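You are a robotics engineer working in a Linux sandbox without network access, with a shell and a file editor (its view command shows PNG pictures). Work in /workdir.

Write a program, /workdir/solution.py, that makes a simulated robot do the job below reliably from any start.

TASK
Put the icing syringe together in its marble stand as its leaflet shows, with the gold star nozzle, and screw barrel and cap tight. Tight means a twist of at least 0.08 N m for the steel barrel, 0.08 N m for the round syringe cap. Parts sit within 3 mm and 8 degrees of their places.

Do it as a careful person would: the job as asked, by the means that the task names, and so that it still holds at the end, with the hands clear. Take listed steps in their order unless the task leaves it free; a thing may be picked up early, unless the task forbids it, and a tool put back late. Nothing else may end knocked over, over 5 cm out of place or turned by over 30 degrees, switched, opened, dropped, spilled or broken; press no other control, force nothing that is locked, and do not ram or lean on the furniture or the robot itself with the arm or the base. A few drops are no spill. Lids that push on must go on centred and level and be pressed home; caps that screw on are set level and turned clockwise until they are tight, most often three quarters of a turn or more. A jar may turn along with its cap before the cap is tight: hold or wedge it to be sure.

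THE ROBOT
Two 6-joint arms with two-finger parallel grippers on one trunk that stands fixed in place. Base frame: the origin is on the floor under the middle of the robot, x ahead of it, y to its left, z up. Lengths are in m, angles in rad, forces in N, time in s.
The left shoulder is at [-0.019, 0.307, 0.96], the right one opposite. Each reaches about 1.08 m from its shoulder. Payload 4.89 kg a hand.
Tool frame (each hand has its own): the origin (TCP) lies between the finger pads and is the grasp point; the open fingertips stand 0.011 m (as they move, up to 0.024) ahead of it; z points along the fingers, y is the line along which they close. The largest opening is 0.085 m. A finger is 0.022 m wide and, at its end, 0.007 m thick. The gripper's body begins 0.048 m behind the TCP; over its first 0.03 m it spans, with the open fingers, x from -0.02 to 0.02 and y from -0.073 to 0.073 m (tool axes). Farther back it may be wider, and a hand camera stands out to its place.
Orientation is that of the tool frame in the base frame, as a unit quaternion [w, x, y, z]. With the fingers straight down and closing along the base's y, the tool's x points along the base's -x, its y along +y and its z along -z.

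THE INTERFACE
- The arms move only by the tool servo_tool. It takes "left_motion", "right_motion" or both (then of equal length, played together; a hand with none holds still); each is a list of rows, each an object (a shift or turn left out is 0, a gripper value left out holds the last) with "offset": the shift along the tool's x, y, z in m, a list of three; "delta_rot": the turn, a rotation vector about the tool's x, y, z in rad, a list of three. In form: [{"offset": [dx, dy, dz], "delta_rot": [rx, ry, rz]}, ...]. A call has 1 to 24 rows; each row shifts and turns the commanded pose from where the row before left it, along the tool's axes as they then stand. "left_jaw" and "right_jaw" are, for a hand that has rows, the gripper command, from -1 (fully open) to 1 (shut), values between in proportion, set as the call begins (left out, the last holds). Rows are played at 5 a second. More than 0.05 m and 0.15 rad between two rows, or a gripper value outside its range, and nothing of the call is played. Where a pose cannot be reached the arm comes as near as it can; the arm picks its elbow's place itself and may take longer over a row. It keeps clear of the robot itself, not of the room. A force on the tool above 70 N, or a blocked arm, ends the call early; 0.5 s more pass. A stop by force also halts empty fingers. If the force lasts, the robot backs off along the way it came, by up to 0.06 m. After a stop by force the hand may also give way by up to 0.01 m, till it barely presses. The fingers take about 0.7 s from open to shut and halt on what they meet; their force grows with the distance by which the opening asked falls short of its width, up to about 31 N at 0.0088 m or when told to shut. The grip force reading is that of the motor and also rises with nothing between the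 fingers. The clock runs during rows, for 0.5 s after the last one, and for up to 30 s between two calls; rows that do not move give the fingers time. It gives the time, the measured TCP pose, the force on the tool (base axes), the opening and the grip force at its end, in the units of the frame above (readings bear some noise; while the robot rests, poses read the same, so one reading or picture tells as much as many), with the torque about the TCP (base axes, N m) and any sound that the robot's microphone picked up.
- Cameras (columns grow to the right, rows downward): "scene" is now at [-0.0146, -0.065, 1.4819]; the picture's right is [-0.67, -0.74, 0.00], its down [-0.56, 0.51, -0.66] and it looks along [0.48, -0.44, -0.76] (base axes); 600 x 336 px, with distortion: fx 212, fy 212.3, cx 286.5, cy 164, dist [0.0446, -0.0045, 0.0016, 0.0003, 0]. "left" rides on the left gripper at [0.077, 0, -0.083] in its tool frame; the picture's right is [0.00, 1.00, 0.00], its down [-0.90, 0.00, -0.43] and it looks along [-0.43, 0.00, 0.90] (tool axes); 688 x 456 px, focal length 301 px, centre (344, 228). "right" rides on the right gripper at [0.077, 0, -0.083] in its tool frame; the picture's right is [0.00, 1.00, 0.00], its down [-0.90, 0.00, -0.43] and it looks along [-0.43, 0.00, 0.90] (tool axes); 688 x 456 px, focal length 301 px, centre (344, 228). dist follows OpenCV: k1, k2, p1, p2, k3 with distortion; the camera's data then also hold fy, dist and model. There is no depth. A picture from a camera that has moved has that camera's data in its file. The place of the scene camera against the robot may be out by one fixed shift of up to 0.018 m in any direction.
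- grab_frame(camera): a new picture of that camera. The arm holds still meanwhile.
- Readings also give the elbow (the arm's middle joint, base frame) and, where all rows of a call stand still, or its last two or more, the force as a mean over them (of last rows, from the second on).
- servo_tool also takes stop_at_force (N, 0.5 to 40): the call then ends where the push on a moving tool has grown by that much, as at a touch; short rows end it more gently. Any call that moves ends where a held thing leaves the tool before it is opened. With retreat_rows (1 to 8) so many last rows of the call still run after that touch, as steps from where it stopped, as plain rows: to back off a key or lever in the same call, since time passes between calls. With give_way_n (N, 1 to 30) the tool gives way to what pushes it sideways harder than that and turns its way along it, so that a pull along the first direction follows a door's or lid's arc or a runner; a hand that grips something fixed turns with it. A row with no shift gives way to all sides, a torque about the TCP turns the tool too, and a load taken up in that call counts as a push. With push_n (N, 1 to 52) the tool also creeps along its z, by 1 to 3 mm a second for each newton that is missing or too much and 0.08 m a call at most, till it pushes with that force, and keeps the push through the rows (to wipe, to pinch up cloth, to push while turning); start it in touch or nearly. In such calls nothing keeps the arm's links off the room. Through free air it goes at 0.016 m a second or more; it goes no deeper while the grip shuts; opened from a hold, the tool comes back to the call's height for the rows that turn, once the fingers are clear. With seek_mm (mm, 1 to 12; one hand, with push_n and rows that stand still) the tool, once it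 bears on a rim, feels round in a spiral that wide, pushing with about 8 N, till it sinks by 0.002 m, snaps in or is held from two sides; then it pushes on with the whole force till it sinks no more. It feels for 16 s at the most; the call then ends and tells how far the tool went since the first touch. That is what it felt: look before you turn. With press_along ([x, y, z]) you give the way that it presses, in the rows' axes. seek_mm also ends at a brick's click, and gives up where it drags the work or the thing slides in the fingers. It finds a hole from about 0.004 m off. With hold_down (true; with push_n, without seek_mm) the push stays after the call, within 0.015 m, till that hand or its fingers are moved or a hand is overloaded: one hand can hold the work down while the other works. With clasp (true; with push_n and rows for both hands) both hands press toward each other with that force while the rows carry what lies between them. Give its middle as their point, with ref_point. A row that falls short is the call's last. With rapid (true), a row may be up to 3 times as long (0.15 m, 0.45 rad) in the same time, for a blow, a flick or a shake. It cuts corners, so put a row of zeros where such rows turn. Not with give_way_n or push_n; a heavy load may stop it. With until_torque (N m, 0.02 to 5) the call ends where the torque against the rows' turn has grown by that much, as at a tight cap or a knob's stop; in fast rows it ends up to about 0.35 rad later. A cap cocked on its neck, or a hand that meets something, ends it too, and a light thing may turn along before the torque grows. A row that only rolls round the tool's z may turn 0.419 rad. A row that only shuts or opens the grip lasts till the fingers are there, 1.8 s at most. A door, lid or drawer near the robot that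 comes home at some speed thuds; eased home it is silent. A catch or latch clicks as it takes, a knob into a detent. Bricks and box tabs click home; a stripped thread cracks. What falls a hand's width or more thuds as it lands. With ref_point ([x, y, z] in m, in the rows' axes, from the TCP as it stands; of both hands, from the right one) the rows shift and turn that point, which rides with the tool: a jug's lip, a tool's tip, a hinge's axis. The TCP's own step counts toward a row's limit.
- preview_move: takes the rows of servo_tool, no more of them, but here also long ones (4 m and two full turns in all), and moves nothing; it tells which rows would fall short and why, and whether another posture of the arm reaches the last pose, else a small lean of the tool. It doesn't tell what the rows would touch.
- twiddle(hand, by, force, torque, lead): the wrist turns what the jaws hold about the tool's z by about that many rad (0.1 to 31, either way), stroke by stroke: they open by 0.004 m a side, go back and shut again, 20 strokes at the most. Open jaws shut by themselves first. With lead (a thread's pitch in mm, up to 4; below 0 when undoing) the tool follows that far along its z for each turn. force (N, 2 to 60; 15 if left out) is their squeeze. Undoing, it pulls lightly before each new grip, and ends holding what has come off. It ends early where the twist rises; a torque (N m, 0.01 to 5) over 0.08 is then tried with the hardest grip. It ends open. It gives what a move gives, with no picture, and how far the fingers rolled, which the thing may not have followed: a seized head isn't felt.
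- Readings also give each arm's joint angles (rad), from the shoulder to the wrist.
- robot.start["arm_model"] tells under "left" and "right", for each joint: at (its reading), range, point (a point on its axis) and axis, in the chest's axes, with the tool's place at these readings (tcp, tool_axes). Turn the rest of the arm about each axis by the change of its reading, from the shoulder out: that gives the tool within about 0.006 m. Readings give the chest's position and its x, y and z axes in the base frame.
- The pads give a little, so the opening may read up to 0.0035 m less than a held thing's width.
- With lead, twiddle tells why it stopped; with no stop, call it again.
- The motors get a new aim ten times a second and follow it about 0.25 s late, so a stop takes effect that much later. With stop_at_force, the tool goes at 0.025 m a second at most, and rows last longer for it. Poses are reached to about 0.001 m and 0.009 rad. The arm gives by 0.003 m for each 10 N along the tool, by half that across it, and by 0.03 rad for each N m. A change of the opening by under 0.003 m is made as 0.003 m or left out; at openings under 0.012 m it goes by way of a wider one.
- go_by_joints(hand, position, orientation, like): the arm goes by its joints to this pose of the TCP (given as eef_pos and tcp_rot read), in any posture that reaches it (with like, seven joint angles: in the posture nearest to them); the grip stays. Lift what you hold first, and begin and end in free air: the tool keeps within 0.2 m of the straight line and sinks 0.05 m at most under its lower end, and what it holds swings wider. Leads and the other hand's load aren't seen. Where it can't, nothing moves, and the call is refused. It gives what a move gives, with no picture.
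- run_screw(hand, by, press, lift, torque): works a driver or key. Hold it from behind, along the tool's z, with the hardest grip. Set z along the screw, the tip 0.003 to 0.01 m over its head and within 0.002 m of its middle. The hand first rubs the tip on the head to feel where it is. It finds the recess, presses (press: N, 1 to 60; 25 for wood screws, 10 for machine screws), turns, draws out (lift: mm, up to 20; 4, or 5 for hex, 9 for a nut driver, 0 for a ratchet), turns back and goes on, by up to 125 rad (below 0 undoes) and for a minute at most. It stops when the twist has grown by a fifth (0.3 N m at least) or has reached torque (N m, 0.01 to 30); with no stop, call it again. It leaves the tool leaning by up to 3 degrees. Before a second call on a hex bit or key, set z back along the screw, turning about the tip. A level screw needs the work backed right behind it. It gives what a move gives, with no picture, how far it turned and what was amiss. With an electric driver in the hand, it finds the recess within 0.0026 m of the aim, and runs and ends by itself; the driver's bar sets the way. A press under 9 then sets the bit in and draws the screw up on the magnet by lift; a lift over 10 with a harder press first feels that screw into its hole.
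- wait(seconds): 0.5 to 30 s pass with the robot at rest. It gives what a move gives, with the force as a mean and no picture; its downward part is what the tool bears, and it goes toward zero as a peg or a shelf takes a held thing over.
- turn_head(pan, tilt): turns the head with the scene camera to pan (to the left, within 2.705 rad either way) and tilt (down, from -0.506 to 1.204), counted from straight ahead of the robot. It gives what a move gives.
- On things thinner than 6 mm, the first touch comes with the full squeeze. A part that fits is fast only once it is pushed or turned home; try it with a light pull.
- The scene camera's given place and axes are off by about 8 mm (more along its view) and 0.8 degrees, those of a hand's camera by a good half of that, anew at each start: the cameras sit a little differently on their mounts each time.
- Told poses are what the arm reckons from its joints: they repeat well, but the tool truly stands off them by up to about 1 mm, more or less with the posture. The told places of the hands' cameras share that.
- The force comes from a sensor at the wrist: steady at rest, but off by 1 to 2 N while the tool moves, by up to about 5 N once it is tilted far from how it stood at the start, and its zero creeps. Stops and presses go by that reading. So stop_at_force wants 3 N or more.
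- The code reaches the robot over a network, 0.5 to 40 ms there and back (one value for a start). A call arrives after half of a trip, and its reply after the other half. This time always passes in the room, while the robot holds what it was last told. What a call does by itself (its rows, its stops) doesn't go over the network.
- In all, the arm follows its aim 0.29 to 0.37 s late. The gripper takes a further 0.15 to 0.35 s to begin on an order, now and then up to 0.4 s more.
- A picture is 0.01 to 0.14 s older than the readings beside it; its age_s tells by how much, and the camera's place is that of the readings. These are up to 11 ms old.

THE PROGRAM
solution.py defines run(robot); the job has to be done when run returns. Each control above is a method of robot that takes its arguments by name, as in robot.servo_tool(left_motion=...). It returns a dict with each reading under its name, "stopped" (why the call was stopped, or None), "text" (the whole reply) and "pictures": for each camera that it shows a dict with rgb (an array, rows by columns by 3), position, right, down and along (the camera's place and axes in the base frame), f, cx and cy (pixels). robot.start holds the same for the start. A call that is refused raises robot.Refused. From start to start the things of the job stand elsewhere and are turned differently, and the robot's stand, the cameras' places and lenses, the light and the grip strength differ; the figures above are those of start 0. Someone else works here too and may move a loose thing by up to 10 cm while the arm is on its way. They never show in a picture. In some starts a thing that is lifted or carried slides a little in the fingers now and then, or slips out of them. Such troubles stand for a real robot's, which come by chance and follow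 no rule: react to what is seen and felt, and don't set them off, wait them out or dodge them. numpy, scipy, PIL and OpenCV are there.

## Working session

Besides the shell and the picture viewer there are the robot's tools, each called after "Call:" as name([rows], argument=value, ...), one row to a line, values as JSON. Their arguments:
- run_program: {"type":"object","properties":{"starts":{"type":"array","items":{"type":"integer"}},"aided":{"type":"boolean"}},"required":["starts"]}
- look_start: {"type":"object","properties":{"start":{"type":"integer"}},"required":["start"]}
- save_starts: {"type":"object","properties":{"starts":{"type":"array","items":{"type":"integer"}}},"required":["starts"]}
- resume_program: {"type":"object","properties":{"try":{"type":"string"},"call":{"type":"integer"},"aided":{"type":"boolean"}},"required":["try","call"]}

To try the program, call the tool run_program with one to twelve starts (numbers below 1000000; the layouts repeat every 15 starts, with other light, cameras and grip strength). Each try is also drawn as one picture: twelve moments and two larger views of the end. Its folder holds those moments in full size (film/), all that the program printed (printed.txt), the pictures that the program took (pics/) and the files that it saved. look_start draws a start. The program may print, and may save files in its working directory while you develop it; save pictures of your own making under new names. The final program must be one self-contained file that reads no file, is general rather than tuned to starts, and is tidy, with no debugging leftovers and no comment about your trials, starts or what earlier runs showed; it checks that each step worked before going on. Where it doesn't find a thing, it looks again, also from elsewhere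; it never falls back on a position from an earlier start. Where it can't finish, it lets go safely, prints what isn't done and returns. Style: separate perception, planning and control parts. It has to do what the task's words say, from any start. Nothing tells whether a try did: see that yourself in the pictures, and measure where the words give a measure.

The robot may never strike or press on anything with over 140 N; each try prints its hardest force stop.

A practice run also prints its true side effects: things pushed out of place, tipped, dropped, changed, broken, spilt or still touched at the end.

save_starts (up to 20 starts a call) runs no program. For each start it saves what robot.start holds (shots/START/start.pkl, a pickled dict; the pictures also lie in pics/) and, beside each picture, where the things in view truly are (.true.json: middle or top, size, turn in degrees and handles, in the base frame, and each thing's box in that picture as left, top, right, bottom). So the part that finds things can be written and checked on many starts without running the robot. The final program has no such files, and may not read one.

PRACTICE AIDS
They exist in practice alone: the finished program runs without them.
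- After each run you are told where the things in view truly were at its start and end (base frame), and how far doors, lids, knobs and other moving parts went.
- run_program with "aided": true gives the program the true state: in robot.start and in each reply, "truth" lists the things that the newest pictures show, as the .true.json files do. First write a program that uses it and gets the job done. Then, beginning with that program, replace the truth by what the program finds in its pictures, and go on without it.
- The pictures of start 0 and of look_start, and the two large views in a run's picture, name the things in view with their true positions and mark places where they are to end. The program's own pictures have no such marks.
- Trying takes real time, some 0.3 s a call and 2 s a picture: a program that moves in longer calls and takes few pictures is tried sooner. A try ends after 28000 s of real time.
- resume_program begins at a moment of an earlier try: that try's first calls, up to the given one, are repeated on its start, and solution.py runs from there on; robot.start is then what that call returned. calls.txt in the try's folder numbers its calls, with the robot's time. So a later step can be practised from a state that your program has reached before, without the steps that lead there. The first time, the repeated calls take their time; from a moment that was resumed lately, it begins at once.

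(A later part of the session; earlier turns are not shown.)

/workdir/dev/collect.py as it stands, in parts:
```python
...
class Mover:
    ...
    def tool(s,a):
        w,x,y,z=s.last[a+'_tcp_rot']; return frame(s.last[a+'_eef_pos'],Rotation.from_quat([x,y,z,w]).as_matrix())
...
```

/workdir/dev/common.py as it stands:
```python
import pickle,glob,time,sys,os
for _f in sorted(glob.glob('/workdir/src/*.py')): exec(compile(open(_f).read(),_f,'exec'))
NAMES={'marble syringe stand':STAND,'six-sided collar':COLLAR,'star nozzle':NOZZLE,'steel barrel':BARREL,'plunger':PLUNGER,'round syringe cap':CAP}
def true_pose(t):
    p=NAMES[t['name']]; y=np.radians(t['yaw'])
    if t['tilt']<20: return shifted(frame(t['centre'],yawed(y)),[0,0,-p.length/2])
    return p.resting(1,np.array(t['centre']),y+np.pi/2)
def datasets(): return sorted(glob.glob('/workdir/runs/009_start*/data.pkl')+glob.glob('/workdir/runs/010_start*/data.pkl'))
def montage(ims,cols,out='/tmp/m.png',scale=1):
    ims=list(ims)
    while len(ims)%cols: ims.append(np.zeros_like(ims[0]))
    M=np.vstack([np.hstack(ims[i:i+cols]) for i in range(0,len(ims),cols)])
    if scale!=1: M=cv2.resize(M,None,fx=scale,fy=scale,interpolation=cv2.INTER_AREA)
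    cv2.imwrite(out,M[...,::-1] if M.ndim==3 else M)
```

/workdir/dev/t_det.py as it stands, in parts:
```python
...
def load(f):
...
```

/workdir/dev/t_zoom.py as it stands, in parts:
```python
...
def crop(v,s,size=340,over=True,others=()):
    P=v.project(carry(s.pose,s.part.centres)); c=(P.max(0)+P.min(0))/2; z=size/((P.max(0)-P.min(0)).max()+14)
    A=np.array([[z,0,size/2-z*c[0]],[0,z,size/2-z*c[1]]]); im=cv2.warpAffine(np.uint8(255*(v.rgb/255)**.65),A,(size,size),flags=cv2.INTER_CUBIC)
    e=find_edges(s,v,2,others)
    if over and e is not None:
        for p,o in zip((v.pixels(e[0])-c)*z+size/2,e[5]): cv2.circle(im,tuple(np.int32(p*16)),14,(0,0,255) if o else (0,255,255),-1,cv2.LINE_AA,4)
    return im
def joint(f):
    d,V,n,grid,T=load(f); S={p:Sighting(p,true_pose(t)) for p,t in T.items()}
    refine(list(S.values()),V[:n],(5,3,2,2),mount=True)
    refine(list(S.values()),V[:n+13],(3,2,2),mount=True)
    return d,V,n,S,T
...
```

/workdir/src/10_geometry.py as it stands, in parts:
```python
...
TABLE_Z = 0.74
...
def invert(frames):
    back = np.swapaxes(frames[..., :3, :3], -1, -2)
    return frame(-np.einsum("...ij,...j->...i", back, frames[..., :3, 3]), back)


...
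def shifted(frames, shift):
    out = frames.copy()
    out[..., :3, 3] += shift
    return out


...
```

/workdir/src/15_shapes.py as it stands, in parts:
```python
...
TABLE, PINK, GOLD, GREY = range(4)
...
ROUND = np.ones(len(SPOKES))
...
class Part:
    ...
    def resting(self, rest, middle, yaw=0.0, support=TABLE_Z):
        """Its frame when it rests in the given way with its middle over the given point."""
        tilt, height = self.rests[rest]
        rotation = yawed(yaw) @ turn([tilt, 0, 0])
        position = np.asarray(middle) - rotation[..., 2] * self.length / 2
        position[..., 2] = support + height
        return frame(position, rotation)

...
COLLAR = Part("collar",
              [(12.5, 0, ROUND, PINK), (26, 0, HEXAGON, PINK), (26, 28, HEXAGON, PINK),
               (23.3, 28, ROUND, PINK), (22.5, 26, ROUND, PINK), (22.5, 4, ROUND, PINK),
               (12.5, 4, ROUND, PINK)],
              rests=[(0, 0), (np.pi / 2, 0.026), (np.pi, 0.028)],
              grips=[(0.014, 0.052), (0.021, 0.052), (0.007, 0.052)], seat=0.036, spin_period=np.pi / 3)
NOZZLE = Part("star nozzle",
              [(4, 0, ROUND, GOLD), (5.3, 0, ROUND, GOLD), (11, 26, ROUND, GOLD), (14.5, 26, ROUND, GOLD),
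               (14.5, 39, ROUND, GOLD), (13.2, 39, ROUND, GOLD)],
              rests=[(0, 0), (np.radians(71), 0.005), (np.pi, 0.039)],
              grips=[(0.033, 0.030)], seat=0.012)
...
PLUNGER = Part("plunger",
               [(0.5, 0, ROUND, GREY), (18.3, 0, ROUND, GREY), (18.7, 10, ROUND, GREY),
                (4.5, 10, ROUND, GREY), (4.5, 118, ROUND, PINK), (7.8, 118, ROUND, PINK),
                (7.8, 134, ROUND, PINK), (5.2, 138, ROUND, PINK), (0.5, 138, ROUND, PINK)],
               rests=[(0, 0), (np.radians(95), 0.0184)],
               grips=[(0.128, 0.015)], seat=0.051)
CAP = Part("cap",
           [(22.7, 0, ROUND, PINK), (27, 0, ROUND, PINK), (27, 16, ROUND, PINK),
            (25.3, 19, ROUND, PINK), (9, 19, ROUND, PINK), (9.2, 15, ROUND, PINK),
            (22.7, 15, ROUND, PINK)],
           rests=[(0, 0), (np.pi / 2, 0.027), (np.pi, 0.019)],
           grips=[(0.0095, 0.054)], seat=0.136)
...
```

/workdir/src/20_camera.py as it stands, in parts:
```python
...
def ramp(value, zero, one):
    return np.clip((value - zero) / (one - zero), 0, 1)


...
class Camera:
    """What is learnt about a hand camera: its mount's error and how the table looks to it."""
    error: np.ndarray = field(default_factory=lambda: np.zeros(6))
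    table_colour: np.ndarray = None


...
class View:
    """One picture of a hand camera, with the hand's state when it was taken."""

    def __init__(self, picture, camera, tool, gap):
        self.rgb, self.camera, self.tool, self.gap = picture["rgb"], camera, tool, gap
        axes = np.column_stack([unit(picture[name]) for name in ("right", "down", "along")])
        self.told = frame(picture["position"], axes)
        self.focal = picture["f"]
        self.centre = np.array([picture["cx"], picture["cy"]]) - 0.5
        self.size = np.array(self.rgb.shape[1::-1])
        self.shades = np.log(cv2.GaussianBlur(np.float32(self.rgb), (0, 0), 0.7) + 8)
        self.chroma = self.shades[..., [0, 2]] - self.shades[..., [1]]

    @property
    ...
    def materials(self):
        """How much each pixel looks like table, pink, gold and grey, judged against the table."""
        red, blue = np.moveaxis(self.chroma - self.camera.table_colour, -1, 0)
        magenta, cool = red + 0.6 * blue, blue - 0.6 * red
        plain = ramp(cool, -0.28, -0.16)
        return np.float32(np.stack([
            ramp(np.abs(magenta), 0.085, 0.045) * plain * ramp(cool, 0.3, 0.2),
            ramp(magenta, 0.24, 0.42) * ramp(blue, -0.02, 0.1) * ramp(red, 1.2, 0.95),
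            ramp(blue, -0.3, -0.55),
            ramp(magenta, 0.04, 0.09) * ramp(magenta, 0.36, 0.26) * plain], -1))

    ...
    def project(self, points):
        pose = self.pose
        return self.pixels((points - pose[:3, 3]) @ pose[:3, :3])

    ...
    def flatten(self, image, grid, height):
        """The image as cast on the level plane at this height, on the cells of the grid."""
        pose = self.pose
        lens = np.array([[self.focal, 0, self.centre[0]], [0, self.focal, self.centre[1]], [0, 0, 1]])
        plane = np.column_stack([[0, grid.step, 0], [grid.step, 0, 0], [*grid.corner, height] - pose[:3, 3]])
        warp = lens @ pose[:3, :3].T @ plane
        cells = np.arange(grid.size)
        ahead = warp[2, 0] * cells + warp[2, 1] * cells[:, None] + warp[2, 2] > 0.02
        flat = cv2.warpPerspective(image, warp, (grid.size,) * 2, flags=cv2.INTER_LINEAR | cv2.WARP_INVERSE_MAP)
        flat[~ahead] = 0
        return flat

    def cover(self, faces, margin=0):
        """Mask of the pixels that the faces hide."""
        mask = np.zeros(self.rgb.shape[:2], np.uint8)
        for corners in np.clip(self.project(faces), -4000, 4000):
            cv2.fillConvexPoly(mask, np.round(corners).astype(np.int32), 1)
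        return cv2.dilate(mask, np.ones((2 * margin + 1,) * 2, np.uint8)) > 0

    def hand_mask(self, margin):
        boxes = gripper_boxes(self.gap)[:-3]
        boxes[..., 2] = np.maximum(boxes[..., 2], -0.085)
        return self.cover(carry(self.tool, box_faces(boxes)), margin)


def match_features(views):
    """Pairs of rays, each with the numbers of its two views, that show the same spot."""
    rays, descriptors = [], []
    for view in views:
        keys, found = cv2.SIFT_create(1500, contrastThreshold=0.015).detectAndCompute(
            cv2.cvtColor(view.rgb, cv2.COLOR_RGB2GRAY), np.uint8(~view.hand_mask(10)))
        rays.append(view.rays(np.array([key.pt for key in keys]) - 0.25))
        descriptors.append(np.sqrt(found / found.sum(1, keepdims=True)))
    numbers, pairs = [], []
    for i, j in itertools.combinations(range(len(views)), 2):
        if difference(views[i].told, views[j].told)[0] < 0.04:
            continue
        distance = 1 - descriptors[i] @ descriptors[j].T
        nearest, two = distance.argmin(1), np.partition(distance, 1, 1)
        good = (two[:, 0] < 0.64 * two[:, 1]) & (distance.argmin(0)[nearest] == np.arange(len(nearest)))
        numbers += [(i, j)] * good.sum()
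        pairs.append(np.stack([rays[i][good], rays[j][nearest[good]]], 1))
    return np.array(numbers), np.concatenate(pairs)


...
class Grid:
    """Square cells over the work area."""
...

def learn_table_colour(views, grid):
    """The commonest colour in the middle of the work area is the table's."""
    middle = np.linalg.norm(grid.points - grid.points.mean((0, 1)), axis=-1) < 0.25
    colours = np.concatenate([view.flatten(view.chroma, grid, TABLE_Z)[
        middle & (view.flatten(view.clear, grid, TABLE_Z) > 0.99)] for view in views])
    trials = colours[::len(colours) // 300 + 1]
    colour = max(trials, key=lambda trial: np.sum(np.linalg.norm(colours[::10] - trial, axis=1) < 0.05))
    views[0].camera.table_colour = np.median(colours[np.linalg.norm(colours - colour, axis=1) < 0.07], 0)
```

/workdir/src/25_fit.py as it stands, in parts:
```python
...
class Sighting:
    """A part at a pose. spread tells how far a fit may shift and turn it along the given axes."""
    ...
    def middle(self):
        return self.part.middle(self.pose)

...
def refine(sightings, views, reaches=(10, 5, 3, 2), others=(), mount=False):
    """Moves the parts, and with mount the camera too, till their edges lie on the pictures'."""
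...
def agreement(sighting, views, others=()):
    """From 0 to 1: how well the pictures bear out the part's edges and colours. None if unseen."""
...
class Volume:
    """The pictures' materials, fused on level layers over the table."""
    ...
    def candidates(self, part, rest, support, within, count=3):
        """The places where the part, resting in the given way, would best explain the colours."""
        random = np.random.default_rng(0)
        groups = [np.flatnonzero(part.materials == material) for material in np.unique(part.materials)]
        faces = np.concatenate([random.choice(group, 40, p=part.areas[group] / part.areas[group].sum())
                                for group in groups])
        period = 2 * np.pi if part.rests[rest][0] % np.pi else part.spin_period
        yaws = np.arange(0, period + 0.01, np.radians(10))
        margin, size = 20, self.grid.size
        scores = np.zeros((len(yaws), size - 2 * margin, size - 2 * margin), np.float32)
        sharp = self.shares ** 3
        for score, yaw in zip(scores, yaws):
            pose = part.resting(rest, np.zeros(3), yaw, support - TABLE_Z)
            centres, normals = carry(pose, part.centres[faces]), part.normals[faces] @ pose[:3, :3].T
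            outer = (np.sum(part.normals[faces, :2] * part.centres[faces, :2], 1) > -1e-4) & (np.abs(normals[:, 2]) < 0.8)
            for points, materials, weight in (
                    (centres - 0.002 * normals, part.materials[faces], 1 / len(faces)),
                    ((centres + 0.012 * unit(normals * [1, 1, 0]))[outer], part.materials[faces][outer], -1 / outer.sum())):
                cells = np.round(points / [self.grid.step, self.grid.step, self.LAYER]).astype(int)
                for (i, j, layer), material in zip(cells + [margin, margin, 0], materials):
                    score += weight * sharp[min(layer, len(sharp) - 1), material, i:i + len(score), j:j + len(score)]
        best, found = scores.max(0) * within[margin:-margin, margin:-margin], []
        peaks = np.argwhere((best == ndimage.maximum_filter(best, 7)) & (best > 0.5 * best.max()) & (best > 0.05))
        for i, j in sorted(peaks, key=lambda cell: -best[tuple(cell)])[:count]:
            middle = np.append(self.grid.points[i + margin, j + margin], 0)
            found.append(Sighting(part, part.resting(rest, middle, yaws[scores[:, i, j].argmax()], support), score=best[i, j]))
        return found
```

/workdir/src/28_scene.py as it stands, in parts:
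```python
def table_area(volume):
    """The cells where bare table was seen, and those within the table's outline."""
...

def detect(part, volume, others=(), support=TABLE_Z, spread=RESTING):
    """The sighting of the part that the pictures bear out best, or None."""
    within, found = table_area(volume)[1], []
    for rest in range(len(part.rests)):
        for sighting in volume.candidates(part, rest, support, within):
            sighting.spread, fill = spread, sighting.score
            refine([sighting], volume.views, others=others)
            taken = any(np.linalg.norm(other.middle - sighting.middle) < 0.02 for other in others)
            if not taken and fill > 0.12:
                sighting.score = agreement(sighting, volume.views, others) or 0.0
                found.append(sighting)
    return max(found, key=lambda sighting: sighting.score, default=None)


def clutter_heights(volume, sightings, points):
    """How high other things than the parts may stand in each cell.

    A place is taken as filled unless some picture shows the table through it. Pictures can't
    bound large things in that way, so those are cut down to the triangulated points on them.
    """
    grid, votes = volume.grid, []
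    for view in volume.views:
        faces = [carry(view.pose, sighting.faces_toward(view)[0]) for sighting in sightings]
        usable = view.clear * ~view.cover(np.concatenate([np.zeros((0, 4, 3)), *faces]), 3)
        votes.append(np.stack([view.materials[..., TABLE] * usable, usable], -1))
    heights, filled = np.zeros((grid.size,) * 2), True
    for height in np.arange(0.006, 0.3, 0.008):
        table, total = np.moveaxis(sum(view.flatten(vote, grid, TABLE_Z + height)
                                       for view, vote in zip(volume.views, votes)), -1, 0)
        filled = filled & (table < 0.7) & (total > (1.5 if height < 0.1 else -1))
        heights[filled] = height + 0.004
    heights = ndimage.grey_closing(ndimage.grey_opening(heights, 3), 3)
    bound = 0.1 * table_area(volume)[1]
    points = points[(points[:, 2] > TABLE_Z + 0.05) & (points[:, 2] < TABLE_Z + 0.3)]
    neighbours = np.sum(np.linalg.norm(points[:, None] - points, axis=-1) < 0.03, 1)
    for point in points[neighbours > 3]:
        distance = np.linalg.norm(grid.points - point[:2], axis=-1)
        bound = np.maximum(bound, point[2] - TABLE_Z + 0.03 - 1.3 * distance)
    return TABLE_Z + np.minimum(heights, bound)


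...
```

View /tmp/m.png

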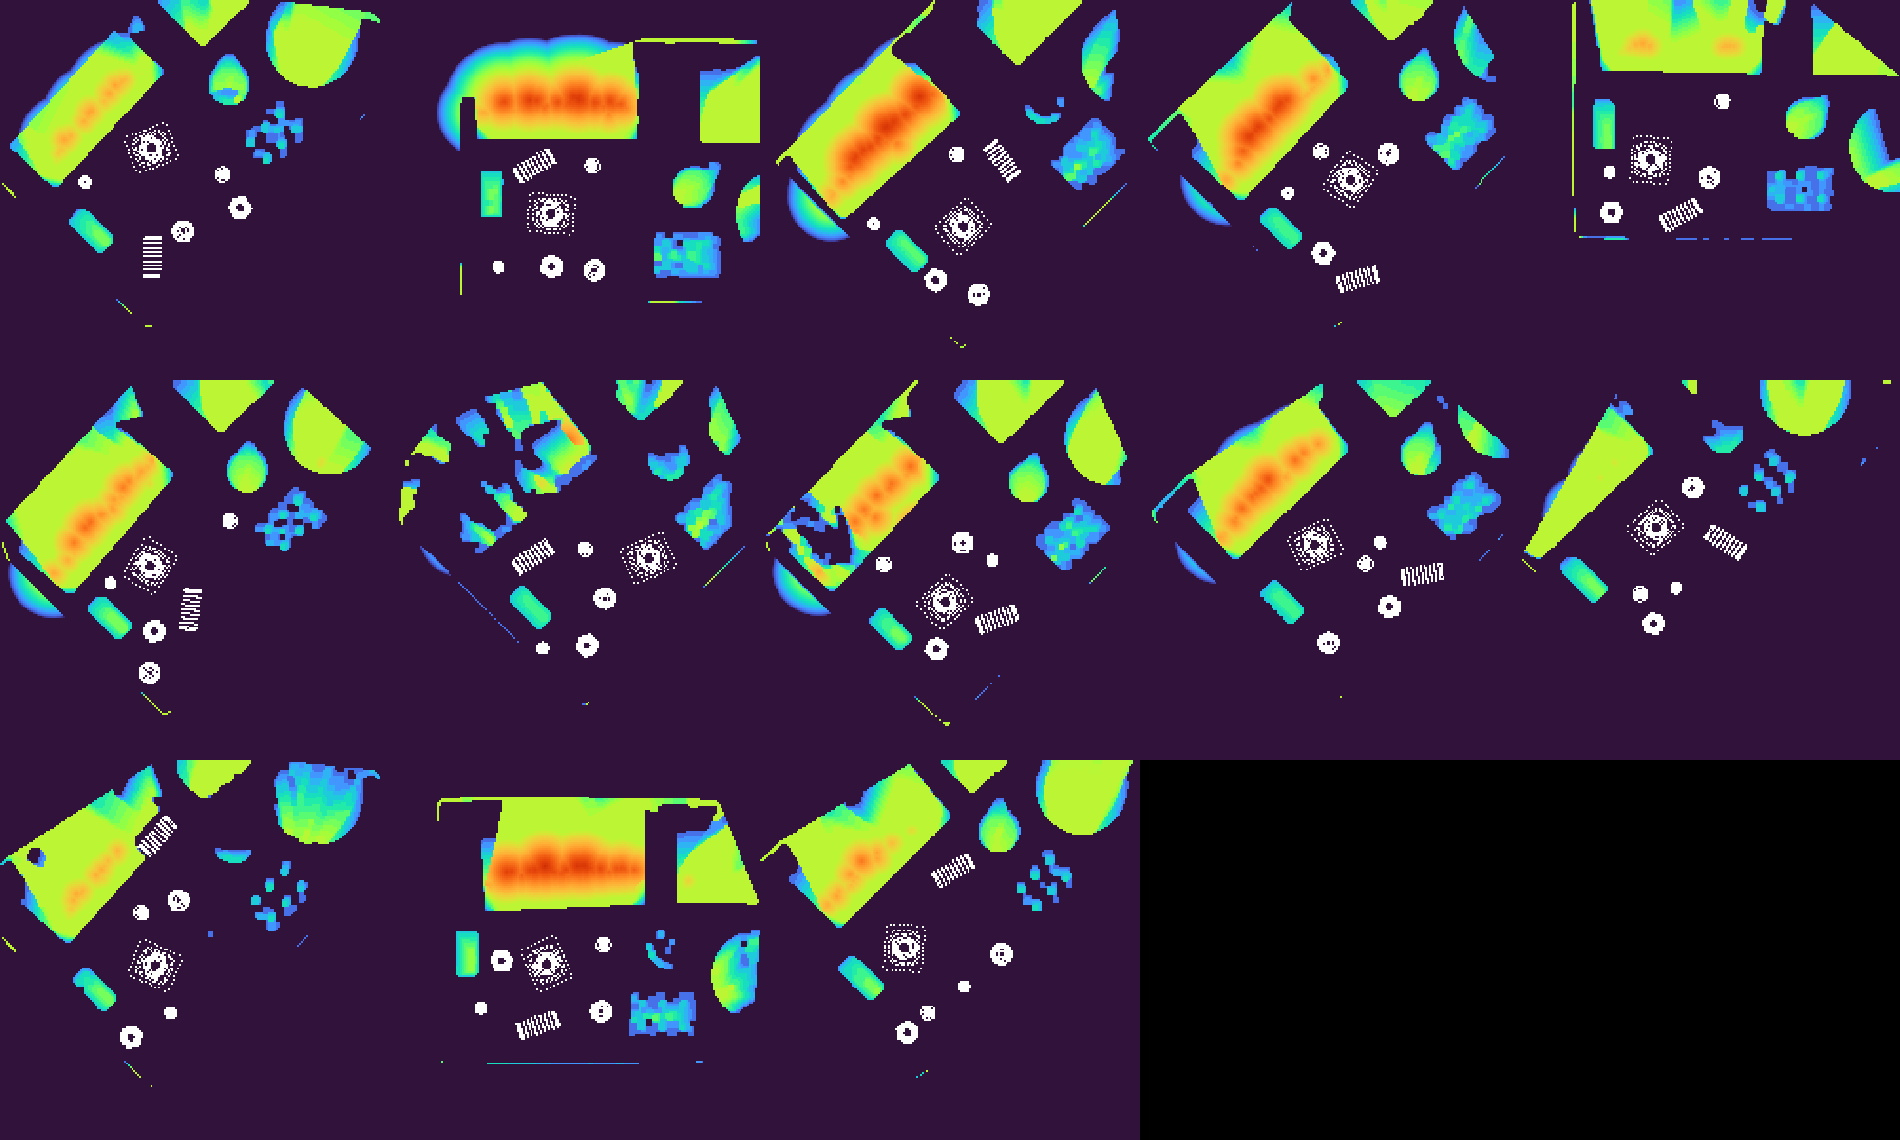

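```bash
cd /workdir && cat > /tmp/a.py <<'E'
__name__='x'
exec(open('dev/t_det.py').read())
ims=[]
pal=np.array([[0,120,0],[255,80,200],[255,220,0],[200,200,255]])
for f,I in (('22',(0,3,5)),('26',(0,3,7))):
    d,V,n,grid,T=load('/workdir/runs/010_start%s/data.pkl'%f)
    ims+=[V[i].rgb for i in I]+[np.uint8(np.clip(V[i].materials@pal,0,255)) for i in I]
montage(ims,3,scale=.75)
E
python3 /tmp/a.py
```

```text
(no output)
```

View /tmp/m.png

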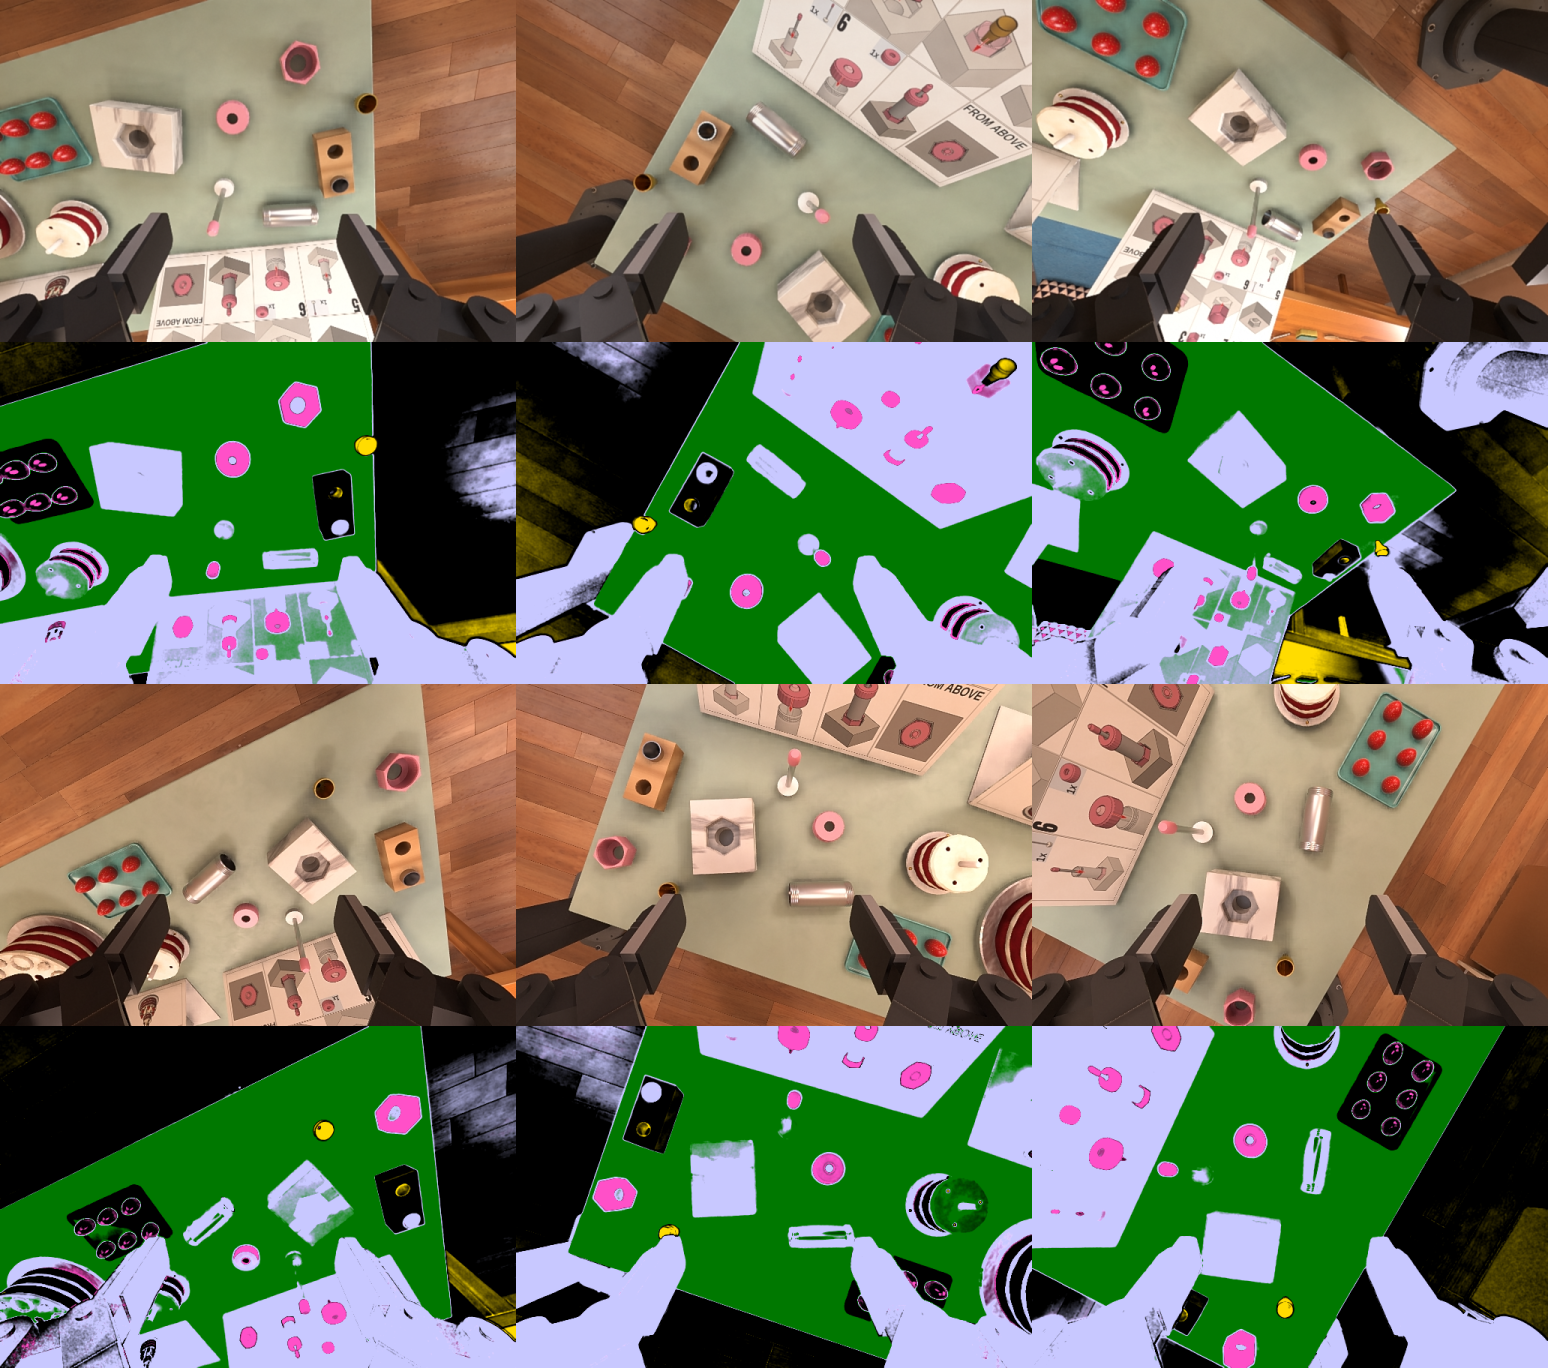

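```bash
cd /workdir && python3 - <<'E'
s=open('/workdir/src/20_camera.py').read()
s=s.replace('''        magenta, cool = red + 0.6 * blue, blue - 0.6 * red
''','''        red = red + 0.1 * ramp(np.exp(self.shades[..., 0]), 240, 258)  # what overexposure cuts off
        magenta, cool = red + 0.6 * blue, blue - 0.6 * red
''')
s=s.replace("ramp(blue, -0.3, -0.55),","ramp(blue + 0.3 * np.minimum(red, 0.4), -0.15, -0.36),")
open('/workdir/src/20_camera.py','w').write(s)
s=open('/workdir/src/25_fit.py').read()
s=s.replace('''            found.append(Sighting(part, part.resting(rest, middle, yaws[scores[:, i, j].argmax()], support), score=best[i, j]))
''','''            for extra in (0, np.pi / 9, -np.pi / 9) if part is COLLAR else (0,):
                pose = part.resting(rest, middle, yaws[scores[:, i, j].argmax()] + extra, support)
                found.append(Sighting(part, pose, score=best[i, j]))
''')
open('/workdir/src/25_fit.py','w').write(s)
s=open('/workdir/src/28_scene.py').read()
s=s.replace("bound = 0.1 * table_area(volume)[1]","bound = 0.1 * ndimage.binary_erosion(table_area(volume)[1], iterations=3)")
open('/workdir/src/28_scene.py','w').write(s)
E
cat > /tmp/a.py <<'E'
import sys; sys.argv=sys.argv[:1]
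exec(open('dev/t_zoom.py').read())
ims=[]
for k in (4,6,11):
    d,V,n,S,T=joint(datasets()[k]); s=S[NOZZLE]
    print((s.middle-T[NOZZLE]['centre']).round(4),(S[COLLAR].middle-T[COLLAR]['centre']).round(4),[None if (a:=agreement(s,[v])) is None else round(float(a),2) for v in V[:n+13]])
    vs=[v for v in V[:n+13] if agreement(s,[v])][:9]
    ims+=[crop(v,s,210) for v in vs]
montage(ims,9)
E
python3 /tmp/a.py
```

```text
[-0.0002  0.0036  0.    ] [-0.0009  0.002  -0.    ] [0.61, 0.56, 0.58, 0.39, 0.69, 0.74, 0.51, 0.41, 0.64, None, 0.59, None, 0.75, 0.61, 0.61, None, None, 0.58, 0.6, None, None]
[0.0009 0.0012 0.    ] [ 0.0006  0.0005 -0.    ] [0.6, 0.5, 0.43, 0.38, 0.53, 0.48, 0.32, None, 0.54, 0.51, 0.47, 0.55, None, 0.47, 0.48, None, 0.64, None, None, None, None]
[-0.0006 -0.0007  0.    ] [ 0.0003 -0.0001 -0.    ] [0.57, 0.61, 0.74, 0.37, 0.65, 0.84, 0.78, 0.6, None, 0.54, 0.55, 0.53, 0.79, 0.64, 0.54, None, 0.82, None, 0.6, None, 0.69]
```

View /tmp/m.png

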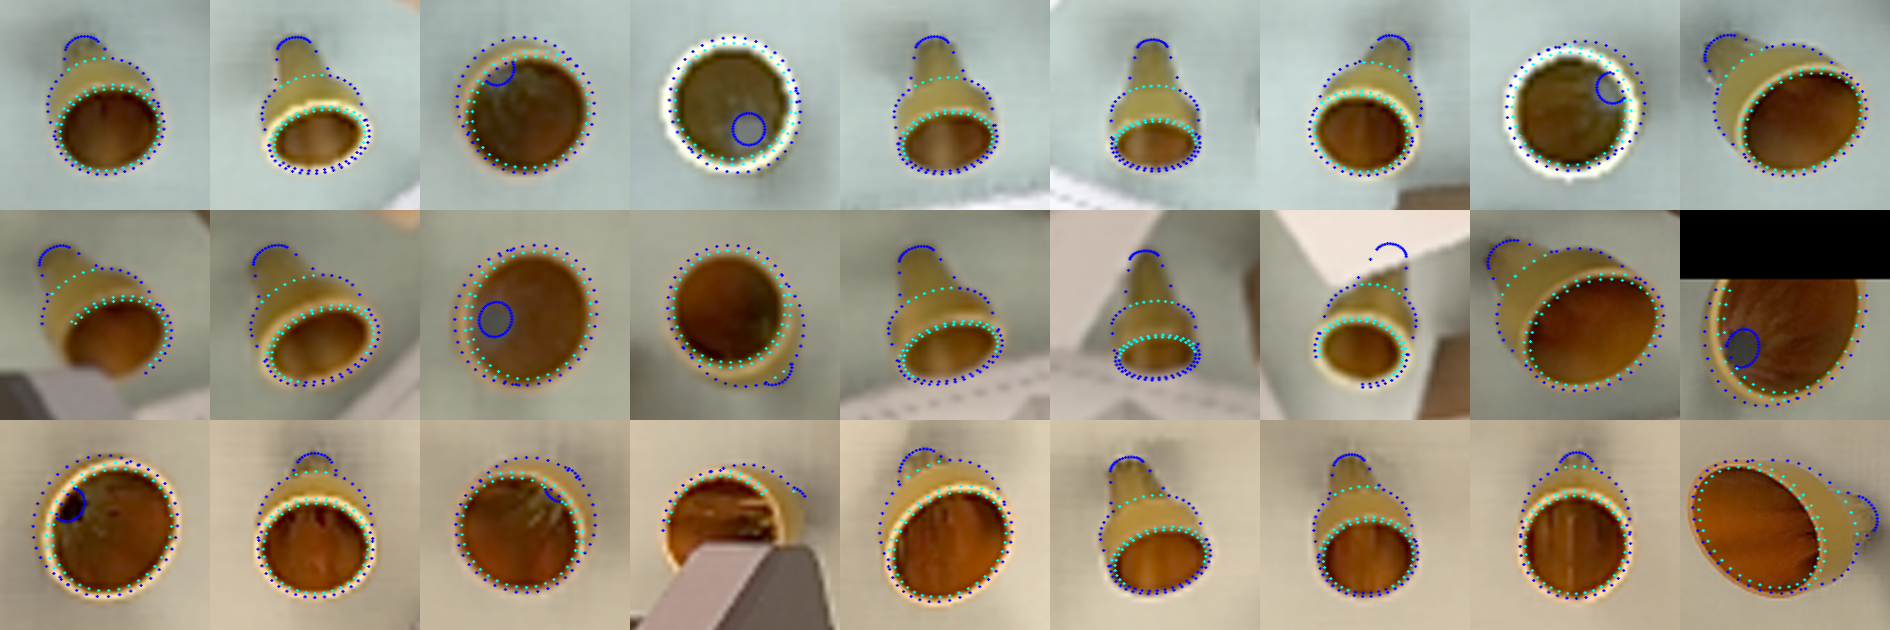

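```bash
cd /workdir && python3 - <<'E'
s=open('/workdir/src/15_shapes.py').read()
s=s.replace('''[(4, 0, ROUND, GOLD), (5.3, 0, ROUND, GOLD), (11, 26, ROUND, GOLD), (14.5, 26, ROUND, GOLD),
               (14.5, 39, ROUND, GOLD), (13.2, 39, ROUND, GOLD)],''','''[(0.5, 0, ROUND, GOLD), (5, 0, ROUND, GOLD), (10.7, 24, ROUND, GOLD),
               (14.3, 27.5, ROUND, GOLD), (14.8, 39, ROUND, GOLD), (13, 39, ROUND, GOLD)],''')
open('/workdir/src/15_shapes.py','w').write(s)
s=open('/workdir/src/20_camera.py').read()
s=s.replace('''def match_features(views):''','''def reading_offset(views):
    """The steady level shift between the tool's readings and the places told for its camera."""
    tools = np.array([view.tool for view in views])
    gaps = np.array([view.told[:3, 3] for view in views]) - tools[:, :3, 3]
    terms = np.concatenate([tools[:, :3, :3], np.tile(np.eye(3, 2), (len(views), 1, 1))], 2)
    return np.append(np.linalg.lstsq(terms.reshape(-1, 5), gaps.ravel(), rcond=None)[0][3:], 0)


def match_features(views):''')
open('/workdir/src/20_camera.py','w').write(s)
E
cat > dev/t_hand.py <<'E'
__name__='x'
exec(open('dev/t_det.py').read())
np.set_printoptions(precision=1,suppress=True,linewidth=200)
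for f in datasets()[3:]:
    d,V,n,grid,T=load(f); b=reading_offset(V[:n])
    for v in V: v.tool=shifted(v.tool,b)
    S={p:Sighting(p,true_pose(t)) for p,t in T.items()}
    refine(list(S.values()),V[:n],(5,3,2,2),mount=True)
    e0=V[0].camera.error.copy()
    refine(list(S.values()),V[:n+3],(3,2,2),mount=True)
    out=[]
    for p in(COLLAR,NOZZLE,PLUNGER,CAP):
        nm=T[p]['name']; I=[i for i,l in enumerate(d['log']) if l['tag']=='held '+nm]
        if not I: continue
        i=I[0]; pre=Sighting(p,true_pose([t for t in d['log'][i-2]['truth'] if t['name']==nm][0])); refine([pre],[V[i-2]],(6,3,2)); a0=agreement(pre,[V[i-2]])
        at=Sighting(p,pre.pose.copy()); refine([at],[V[i-1]],(6,3,2)); a1=agreement(at,[V[i-1]])
        rel=invert(V[i-1].tool)@at.pose; rel[1,3]=0
        h=Sighting(p,V[i].tool@rel,IN_HAND,V[i].tool[:3,:3]); refine([h],[V[i]],(12,8,5,3,2)); a2=agreement(h,[V[i]])
        tr=np.array([t for t in d['log'][i]['truth'] if t['name']==nm][0]['centre']); R=V[i].tool[:3,:3].T
        out.append('%s %.2f %.2f %.2f d%s y%.1f e%s'%(p.name[-3:],a0,a1,a2,(R@(at.middle-pre.middle))[:2]*1000,(R@(h.middle-V[i].tool[:3,3]))[1]*1000,R@(h.middle-tr)*1000))
    print(f[22:-9],b[:2]*1000,(V[0].camera.error-e0)[:3]*1000); print('    '+'\n    '.join(' | '.join(out[k:k+2]) for k in range(0,len(out),2)))
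E
python3 dev/t_hand.py
```

```text
t17 [ 0.4 -0.7] [-0.1  0.1  0.1]
    lar 0.93 0.81 0.76 d[0.  0.4] y-0.5 e[-0.4 -1.2  2.2] | cap 0.87 0.82 0.67 d[-0.2 -0.1] y0.0 e[-0.4 -0.7  0.6]
t19 [-0.6  0.7] [0.5 0.9 0.5]
    lar 0.92 0.82 0.76 d[ 0.  -0.4] y-0.3 e[-1.6  1.6  1.8] | cap 0.91 0.81 0.75 d[-0.4 -0.3] y-0.1 e[1.3 0.4 0.5]
t20 [0.4 0.7] [0.  0.1 1.4]
    lar 0.93 0.71 0.75 d[0.3 0. ] y0.2 e[-2.9  0.7  2.8] | zle 0.66 0.65 0.85 d[-0.3  0.6] y0.3 e[-1.9  1.9  3.7]
    ger 0.83 0.73 0.77 d[-0.1 -0.6] y0.2 e[-1.2  1.2 -0.5] | cap 0.97 0.86 0.73 d[-0.2 -0.2] y0.0 e[-0.9  1.9  1. ]
t21 [0.5 0.3] [ 0.2  0.9 -0.7]
    lar 0.90 0.78 0.73 d[-0.8 -0.2] y0.3 e[-1.9  0.3  0.6] | zle 0.58 0.72 0.70 d[-0.6 -0.3] y0.5 e[-0.5  0.2  0.3]
    ger 0.87 0.79 0.78 d[ 0.1 -0.1] y0.5 e[-0.6 -0.1 -0.3] | cap 0.90 0.76 0.71 d[-0.6 -0.1] y0.7 e[-0.9  0.6 -0.3]
t22 [-1.2  0.1] [-0.3  0.6  0.6]
    lar 0.93 0.72 0.71 d[-0.3  0.1] y-0.6 e[-2.3  0.5  0.6] | zle 0.62 0.76 0.80 d[-0.2 -0. ] y-0.4 e[-0.4  0.3  1.3]
    cap 0.88 0.75 0.71 d[-0.2  0.4] y-0.3 e[-0.2 -0.2  0.4]
t23 [-0.8 -0.3] [-0.1  0.5 -0.9]
    lar 0.93 0.74 0.72 d[ 0.2 -0.7] y-0.4 e[-0.1 -0.7  1.5] | zle 0.76 0.74 0.70 d[-0.5  0.1] y-0.4 e[ 2.9 -0.1 -2.8]
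t24 [0.2 0.9] [-0.5  0.8 -0.5]
    lar 0.89 0.83 0.73 d[-0.3 -0.2] y-0.3 e[-1.6  0.8  1.9] | zle 0.51 0.00 0.85 d[0.2 0.8] y-0.5 e[-1.   0.6  1.1]
    ger 0.81 0.72 0.70 d[0.2 0.3] y-0.1 e[ 0.2  0.6 -2.5] | cap 0.88 0.86 0.75 d[0.  0.2] y0.1 e[-1.   0.6  0.4]
t25 [-0.6 -0.7] [0.1 1.4 0.7]
    lar 0.91 0.74 0.78 d[-1.1 -0.2] y0.0 e[-0.8 -0.8  1.4] | zle 0.75 0.73 0.78 d[-0.6  0.1] y-0.1 e[-1.2  0.2  2.9]
    ger 0.85 0.84 0.85 d[ 0. -0.] y0.3 e[ 0.4  0.9 -0.7] | cap 0.93 0.82 0.74 d[-0.3  0. ] y-0.2 e[-0.1 -0.8  0.3]
t26 [-0.1 -0.6] [0.  0.5 0.8]
    lar 0.96 0.77 0.78 d[-0.1 -0. ] y-0.4 e[-0.8  0.2  1.8] | zle 0.69 0.61 0.94 d[-0.6 -0.1] y0.1 e[ 1.9 -0.8 -2.9]
t27 [0.1 0.8] [-1.1 -0.8 -0.2]
    lar 0.93 0.68 0.69 d[-0.1  0.3] y0.2 e[-1.2  0.2  0.2] | zle 0.47 0.66 0.78 d[ 0.3 -0.4] y0.3 e[ 0.9  0.7 -2.2]
    ger 0.88 0.77 0.78 d[ 0. -0.] y-0.1 e[1.  1.  0.3] | cap 0.91 0.89 0.69 d[-0.  0.] y-0.5 e[ 0.  -0.5  0.8]
t29 [0.7 0.3] [ 0.4  0.3 -0.2]
    lar 0.92 0.73 0.70 d[-0.  -0.2] y0.1 e[-2.2  0.1  1.3] | zle 0.52 0.72 0.84 d[-0.1  0.3] y0.1 e[-1.4  0.5  3.1]
    ger 0.86 0.87 0.78 d[ 0.1 -0.1] y-0.1 e[-0.2  0.5  0.2] | cap 0.86 0.84 0.72 d[ 0. -0.] y-0.0 e[-0.9  0.3  0.8]
```

```bash
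cd /workdir && python3 - <<'E'
s=open('/workdir/src/20_camera.py').read()
a=s.index('def learn_table_colour')
s=s[:a]+'''def learn_table_colour(views, grid):
    """Of the pale colours that cover much of the work area, the greenest is the table's."""
    colours = np.concatenate([view.flatten(view.chroma, grid, TABLE_Z)[
        view.flatten(view.clear, grid, TABLE_Z) > 0.99] for view in views])
    colours = colours[np.all(np.abs(colours - [0, -0.15]) < [0.25, 0.3], 1)]
    colours = colours[::len(colours) // 2000 + 1]
    counts = np.sum(np.linalg.norm(colours[:, None] - colours, axis=-1) < 0.035, 1)
    common = colours[counts > 0.4 * counts.max()]
    colour = common[np.argmin(common @ [1, 0.6])]
    for _ in range(5):
        colour = np.median(colours[np.linalg.norm(colours - colour, axis=1) < 0.06], 0)
    views[0].camera.table_colour = colour
'''
s=s.replace('''    """One picture of a hand camera, with the hand's state when it was taken."""

    def __init__(self, picture, camera, tool, gap):
        self.rgb, self.camera, self.tool, self.gap = picture["rgb"], camera, tool, gap
''','''    """One picture; for a hand camera, with the hand's state when it was taken."""

    def __init__(self, picture, camera, tool=None, gap=None):
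        self.rgb, self.camera, self.tool, self.gap = picture["rgb"], camera, tool, gap
''')
s=s.replace('''        self.size = np.array(self.rgb.shape[1::-1])
''','''        self.lens = np.array([[self.focal, 0, self.centre[0]], [0, self.focal, self.centre[1]], [0, 0, 1]])
        if "dist" in picture:
            self.rgb = cv2.undistort(self.rgb, self.lens, np.array(picture["dist"]))
''')
s=s.replace('''        lens = np.array([[self.focal, 0, self.centre[0]], [0, self.focal, self.centre[1]], [0, 0, 1]])
        plane''','''        plane''').replace("warp = lens @","warp = self.lens @")
s=s.replace('''    def hand_mask(self, margin):
''','''    def hand_mask(self, margin):
        if self.tool is None:
            return self.cover([])
''')
s=s.replace("for corners in np.clip(self.project(faces), -4000, 4000):","for corners in np.clip(self.project(np.reshape(faces, (-1, 4, 3))), -4000, 4000):")
s=s.replace('"""What is learnt about a hand camera:','"""What is learnt about a camera:')
open('/workdir/src/20_camera.py','w').write(s)
s=open('/workdir/src/28_scene.py').read()
s=s.replace('''def detect(''','''def work_centre(views):
    """Roughly where the parts lie, from pictures of the head's camera."""
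    grid = Grid(np.array([0.0, -1.0]), 0.007, 286)
    learn_table_colour(views, grid)
    volume = Volume(views, grid)
    within = table_area(volume)[1]
    found = [sighting for part in (STAND, COLLAR, CAP) for sighting in volume.candidates(part, 0, TABLE_Z, within)]
    places, scores = np.array([sighting.middle[:2] for sighting in found]), [sighting.score for sighting in found]
    return found


def detect(''')
s=s.replace("view.cover(np.concatenate([np.zeros((0, 4, 3)), *faces]), 3)","view.cover([face for group in faces for face in group], 3)")
open('/workdir/src/28_scene.py','w').write(s)
E
cat > dev/t_head.py <<'E'
exec(open('dev/common.py').read())
import json
D=[(f[22:-9],pickle.load(open(f,'rb'))) for f in datasets()]
for nm,d in D:
    st=d['start']; T={}
    for l in d['log'][:8]:
        for t in l['truth']:
            if t['name'] in NAMES: T[NAMES[t['name']]]=t
    v=View(st['pictures']['scene'],Camera()); t0=time.time(); F=work_centre([v]); seen=set(); out=[]
    for s in F:
        k=(s.part,tuple(s.middle.round(2)))
        if k in seen: continue
        seen.add(k); near=min(T,key=lambda p:np.linalg.norm(s.middle-T[p]['centre'])); e=np.linalg.norm(s.middle-T[near]['centre'])
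        out.append('%s %.2f %s'%(s.part.name[:3],s.score,near.name[:3] if e<.04 else '-'))
    P=np.array([t['centre'] for t in T.values()])[:,:2]; print(nm,st['head pan, tilt'],v.camera.table_colour.round(2),'%.1fs'%(time.time()-t0),' | '.join(out),'  spread',np.linalg.norm(P-T[STAND]['centre'][:2],axis=1).max().round(2))
E
python3 dev/t_head.py
```

```text
t1 [-0.22, 0.815] [ 0.09 -0.01] 0.5s sta 0.19 - | sta 0.17 - | sta 0.17 - | col 0.34 col | col 0.24 - | col 0.21 - | cap 0.32 col | cap 0.21 -   spread 0.28
t3 [-0.611, 0.744] [ 0.12 -0.29] 0.4s sta 0.36 sta | sta 0.33 sta | sta 0.28 - | col 0.48 col | col 0.40 cap | col 0.36 - | cap 0.44 col | cap 0.42 cap | cap 0.34 -   spread 0.2
t15 [-0.871, 0.649] [-0.22  0.12] 0.4s sta 0.25 - | sta 0.22 - | sta 0.20 -   spread 0.26
t17 [0.07, 0.815] [ 0.03 -0.19] 0.4s sta 0.37 - | sta 0.36 - | sta 0.35 - | col 0.50 col | col 0.43 cap | col 0.40 - | cap 0.40 col | cap 0.39 cap | cap 0.36 -   spread 0.24
t19 [0.056, 0.81] [-0.03 -0.08] 0.4s sta 0.37 sta | sta 0.35 - | sta 0.34 - | col 0.57 col | col 0.35 cap | cap 0.42 col | cap 0.35 cap | cap 0.27 -   spread 0.26
t20 [-0.827, 0.819] [0.04 0.  ] 0.4s sta 0.20 - | sta 0.15 - | sta 0.15 - | col 0.27 - | col 0.25 col | col 0.20 - | cap 0.30 - | cap 0.26 - | cap 0.20 col   spread 0.24
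t21 [-0.082, 0.813] [ 0.07 -0.04] 0.4s sta 0.21 - | sta 0.21 - | sta 0.20 - | col 0.23 cap | col 0.22 - | col 0.21 col | cap 0.25 - | cap 0.22 cap | cap 0.18 col   spread 0.28
t22 [0.04, 0.791] [ 0.02 -0.14] 0.4s sta 0.35 sta | sta 0.32 - | sta 0.32 - | col 0.50 col | col 0.41 cap | col 0.27 - | cap 0.40 col | cap 0.38 cap | cap 0.33 -   spread 0.36
t23 [-0.058, 0.775] [ 0.01 -0.12] 0.4s sta 0.36 - | sta 0.34 - | sta 0.34 - | col 0.54 col | col 0.42 cap | col 0.35 - | cap 0.42 col | cap 0.38 cap | cap 0.33 -   spread 0.19
t24 [-0.105, 0.817] [-0.02 -0.15] 0.4s sta 0.33 sta | sta 0.32 - | sta 0.31 bar | col 0.52 col | col 0.49 cap | col 0.27 - | cap 0.44 cap | cap 0.41 col | cap 0.36 -   spread 0.29
t25 [-0.241, 0.867] [0.04 0.04] 0.4s sta 0.18 - | sta 0.16 - | sta 0.15 - | col 0.19 - | col 0.12 col | col 0.11 - | cap 0.21 - | cap 0.12 -   spread 0.25
t26 [-0.161, 0.799] [-0.15  0.08] 0.4s sta 0.16 - | sta 0.15 - | sta 0.14 -   spread 0.2
t27 [-0.651, 0.763] [-0.16  0.09] 0.4s sta 0.32 - | sta 0.31 - | sta 0.31 -   spread 0.21
t29 [-0.065, 0.826] [-0.01 -0.15] 0.4s sta 0.44 sta | sta 0.36 - | sta 0.34 - | col 0.55 col | col 0.48 cap | col 0.34 - | cap 0.43 col | cap 0.41 cap | cap 0.36 -   spread 0.26
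```

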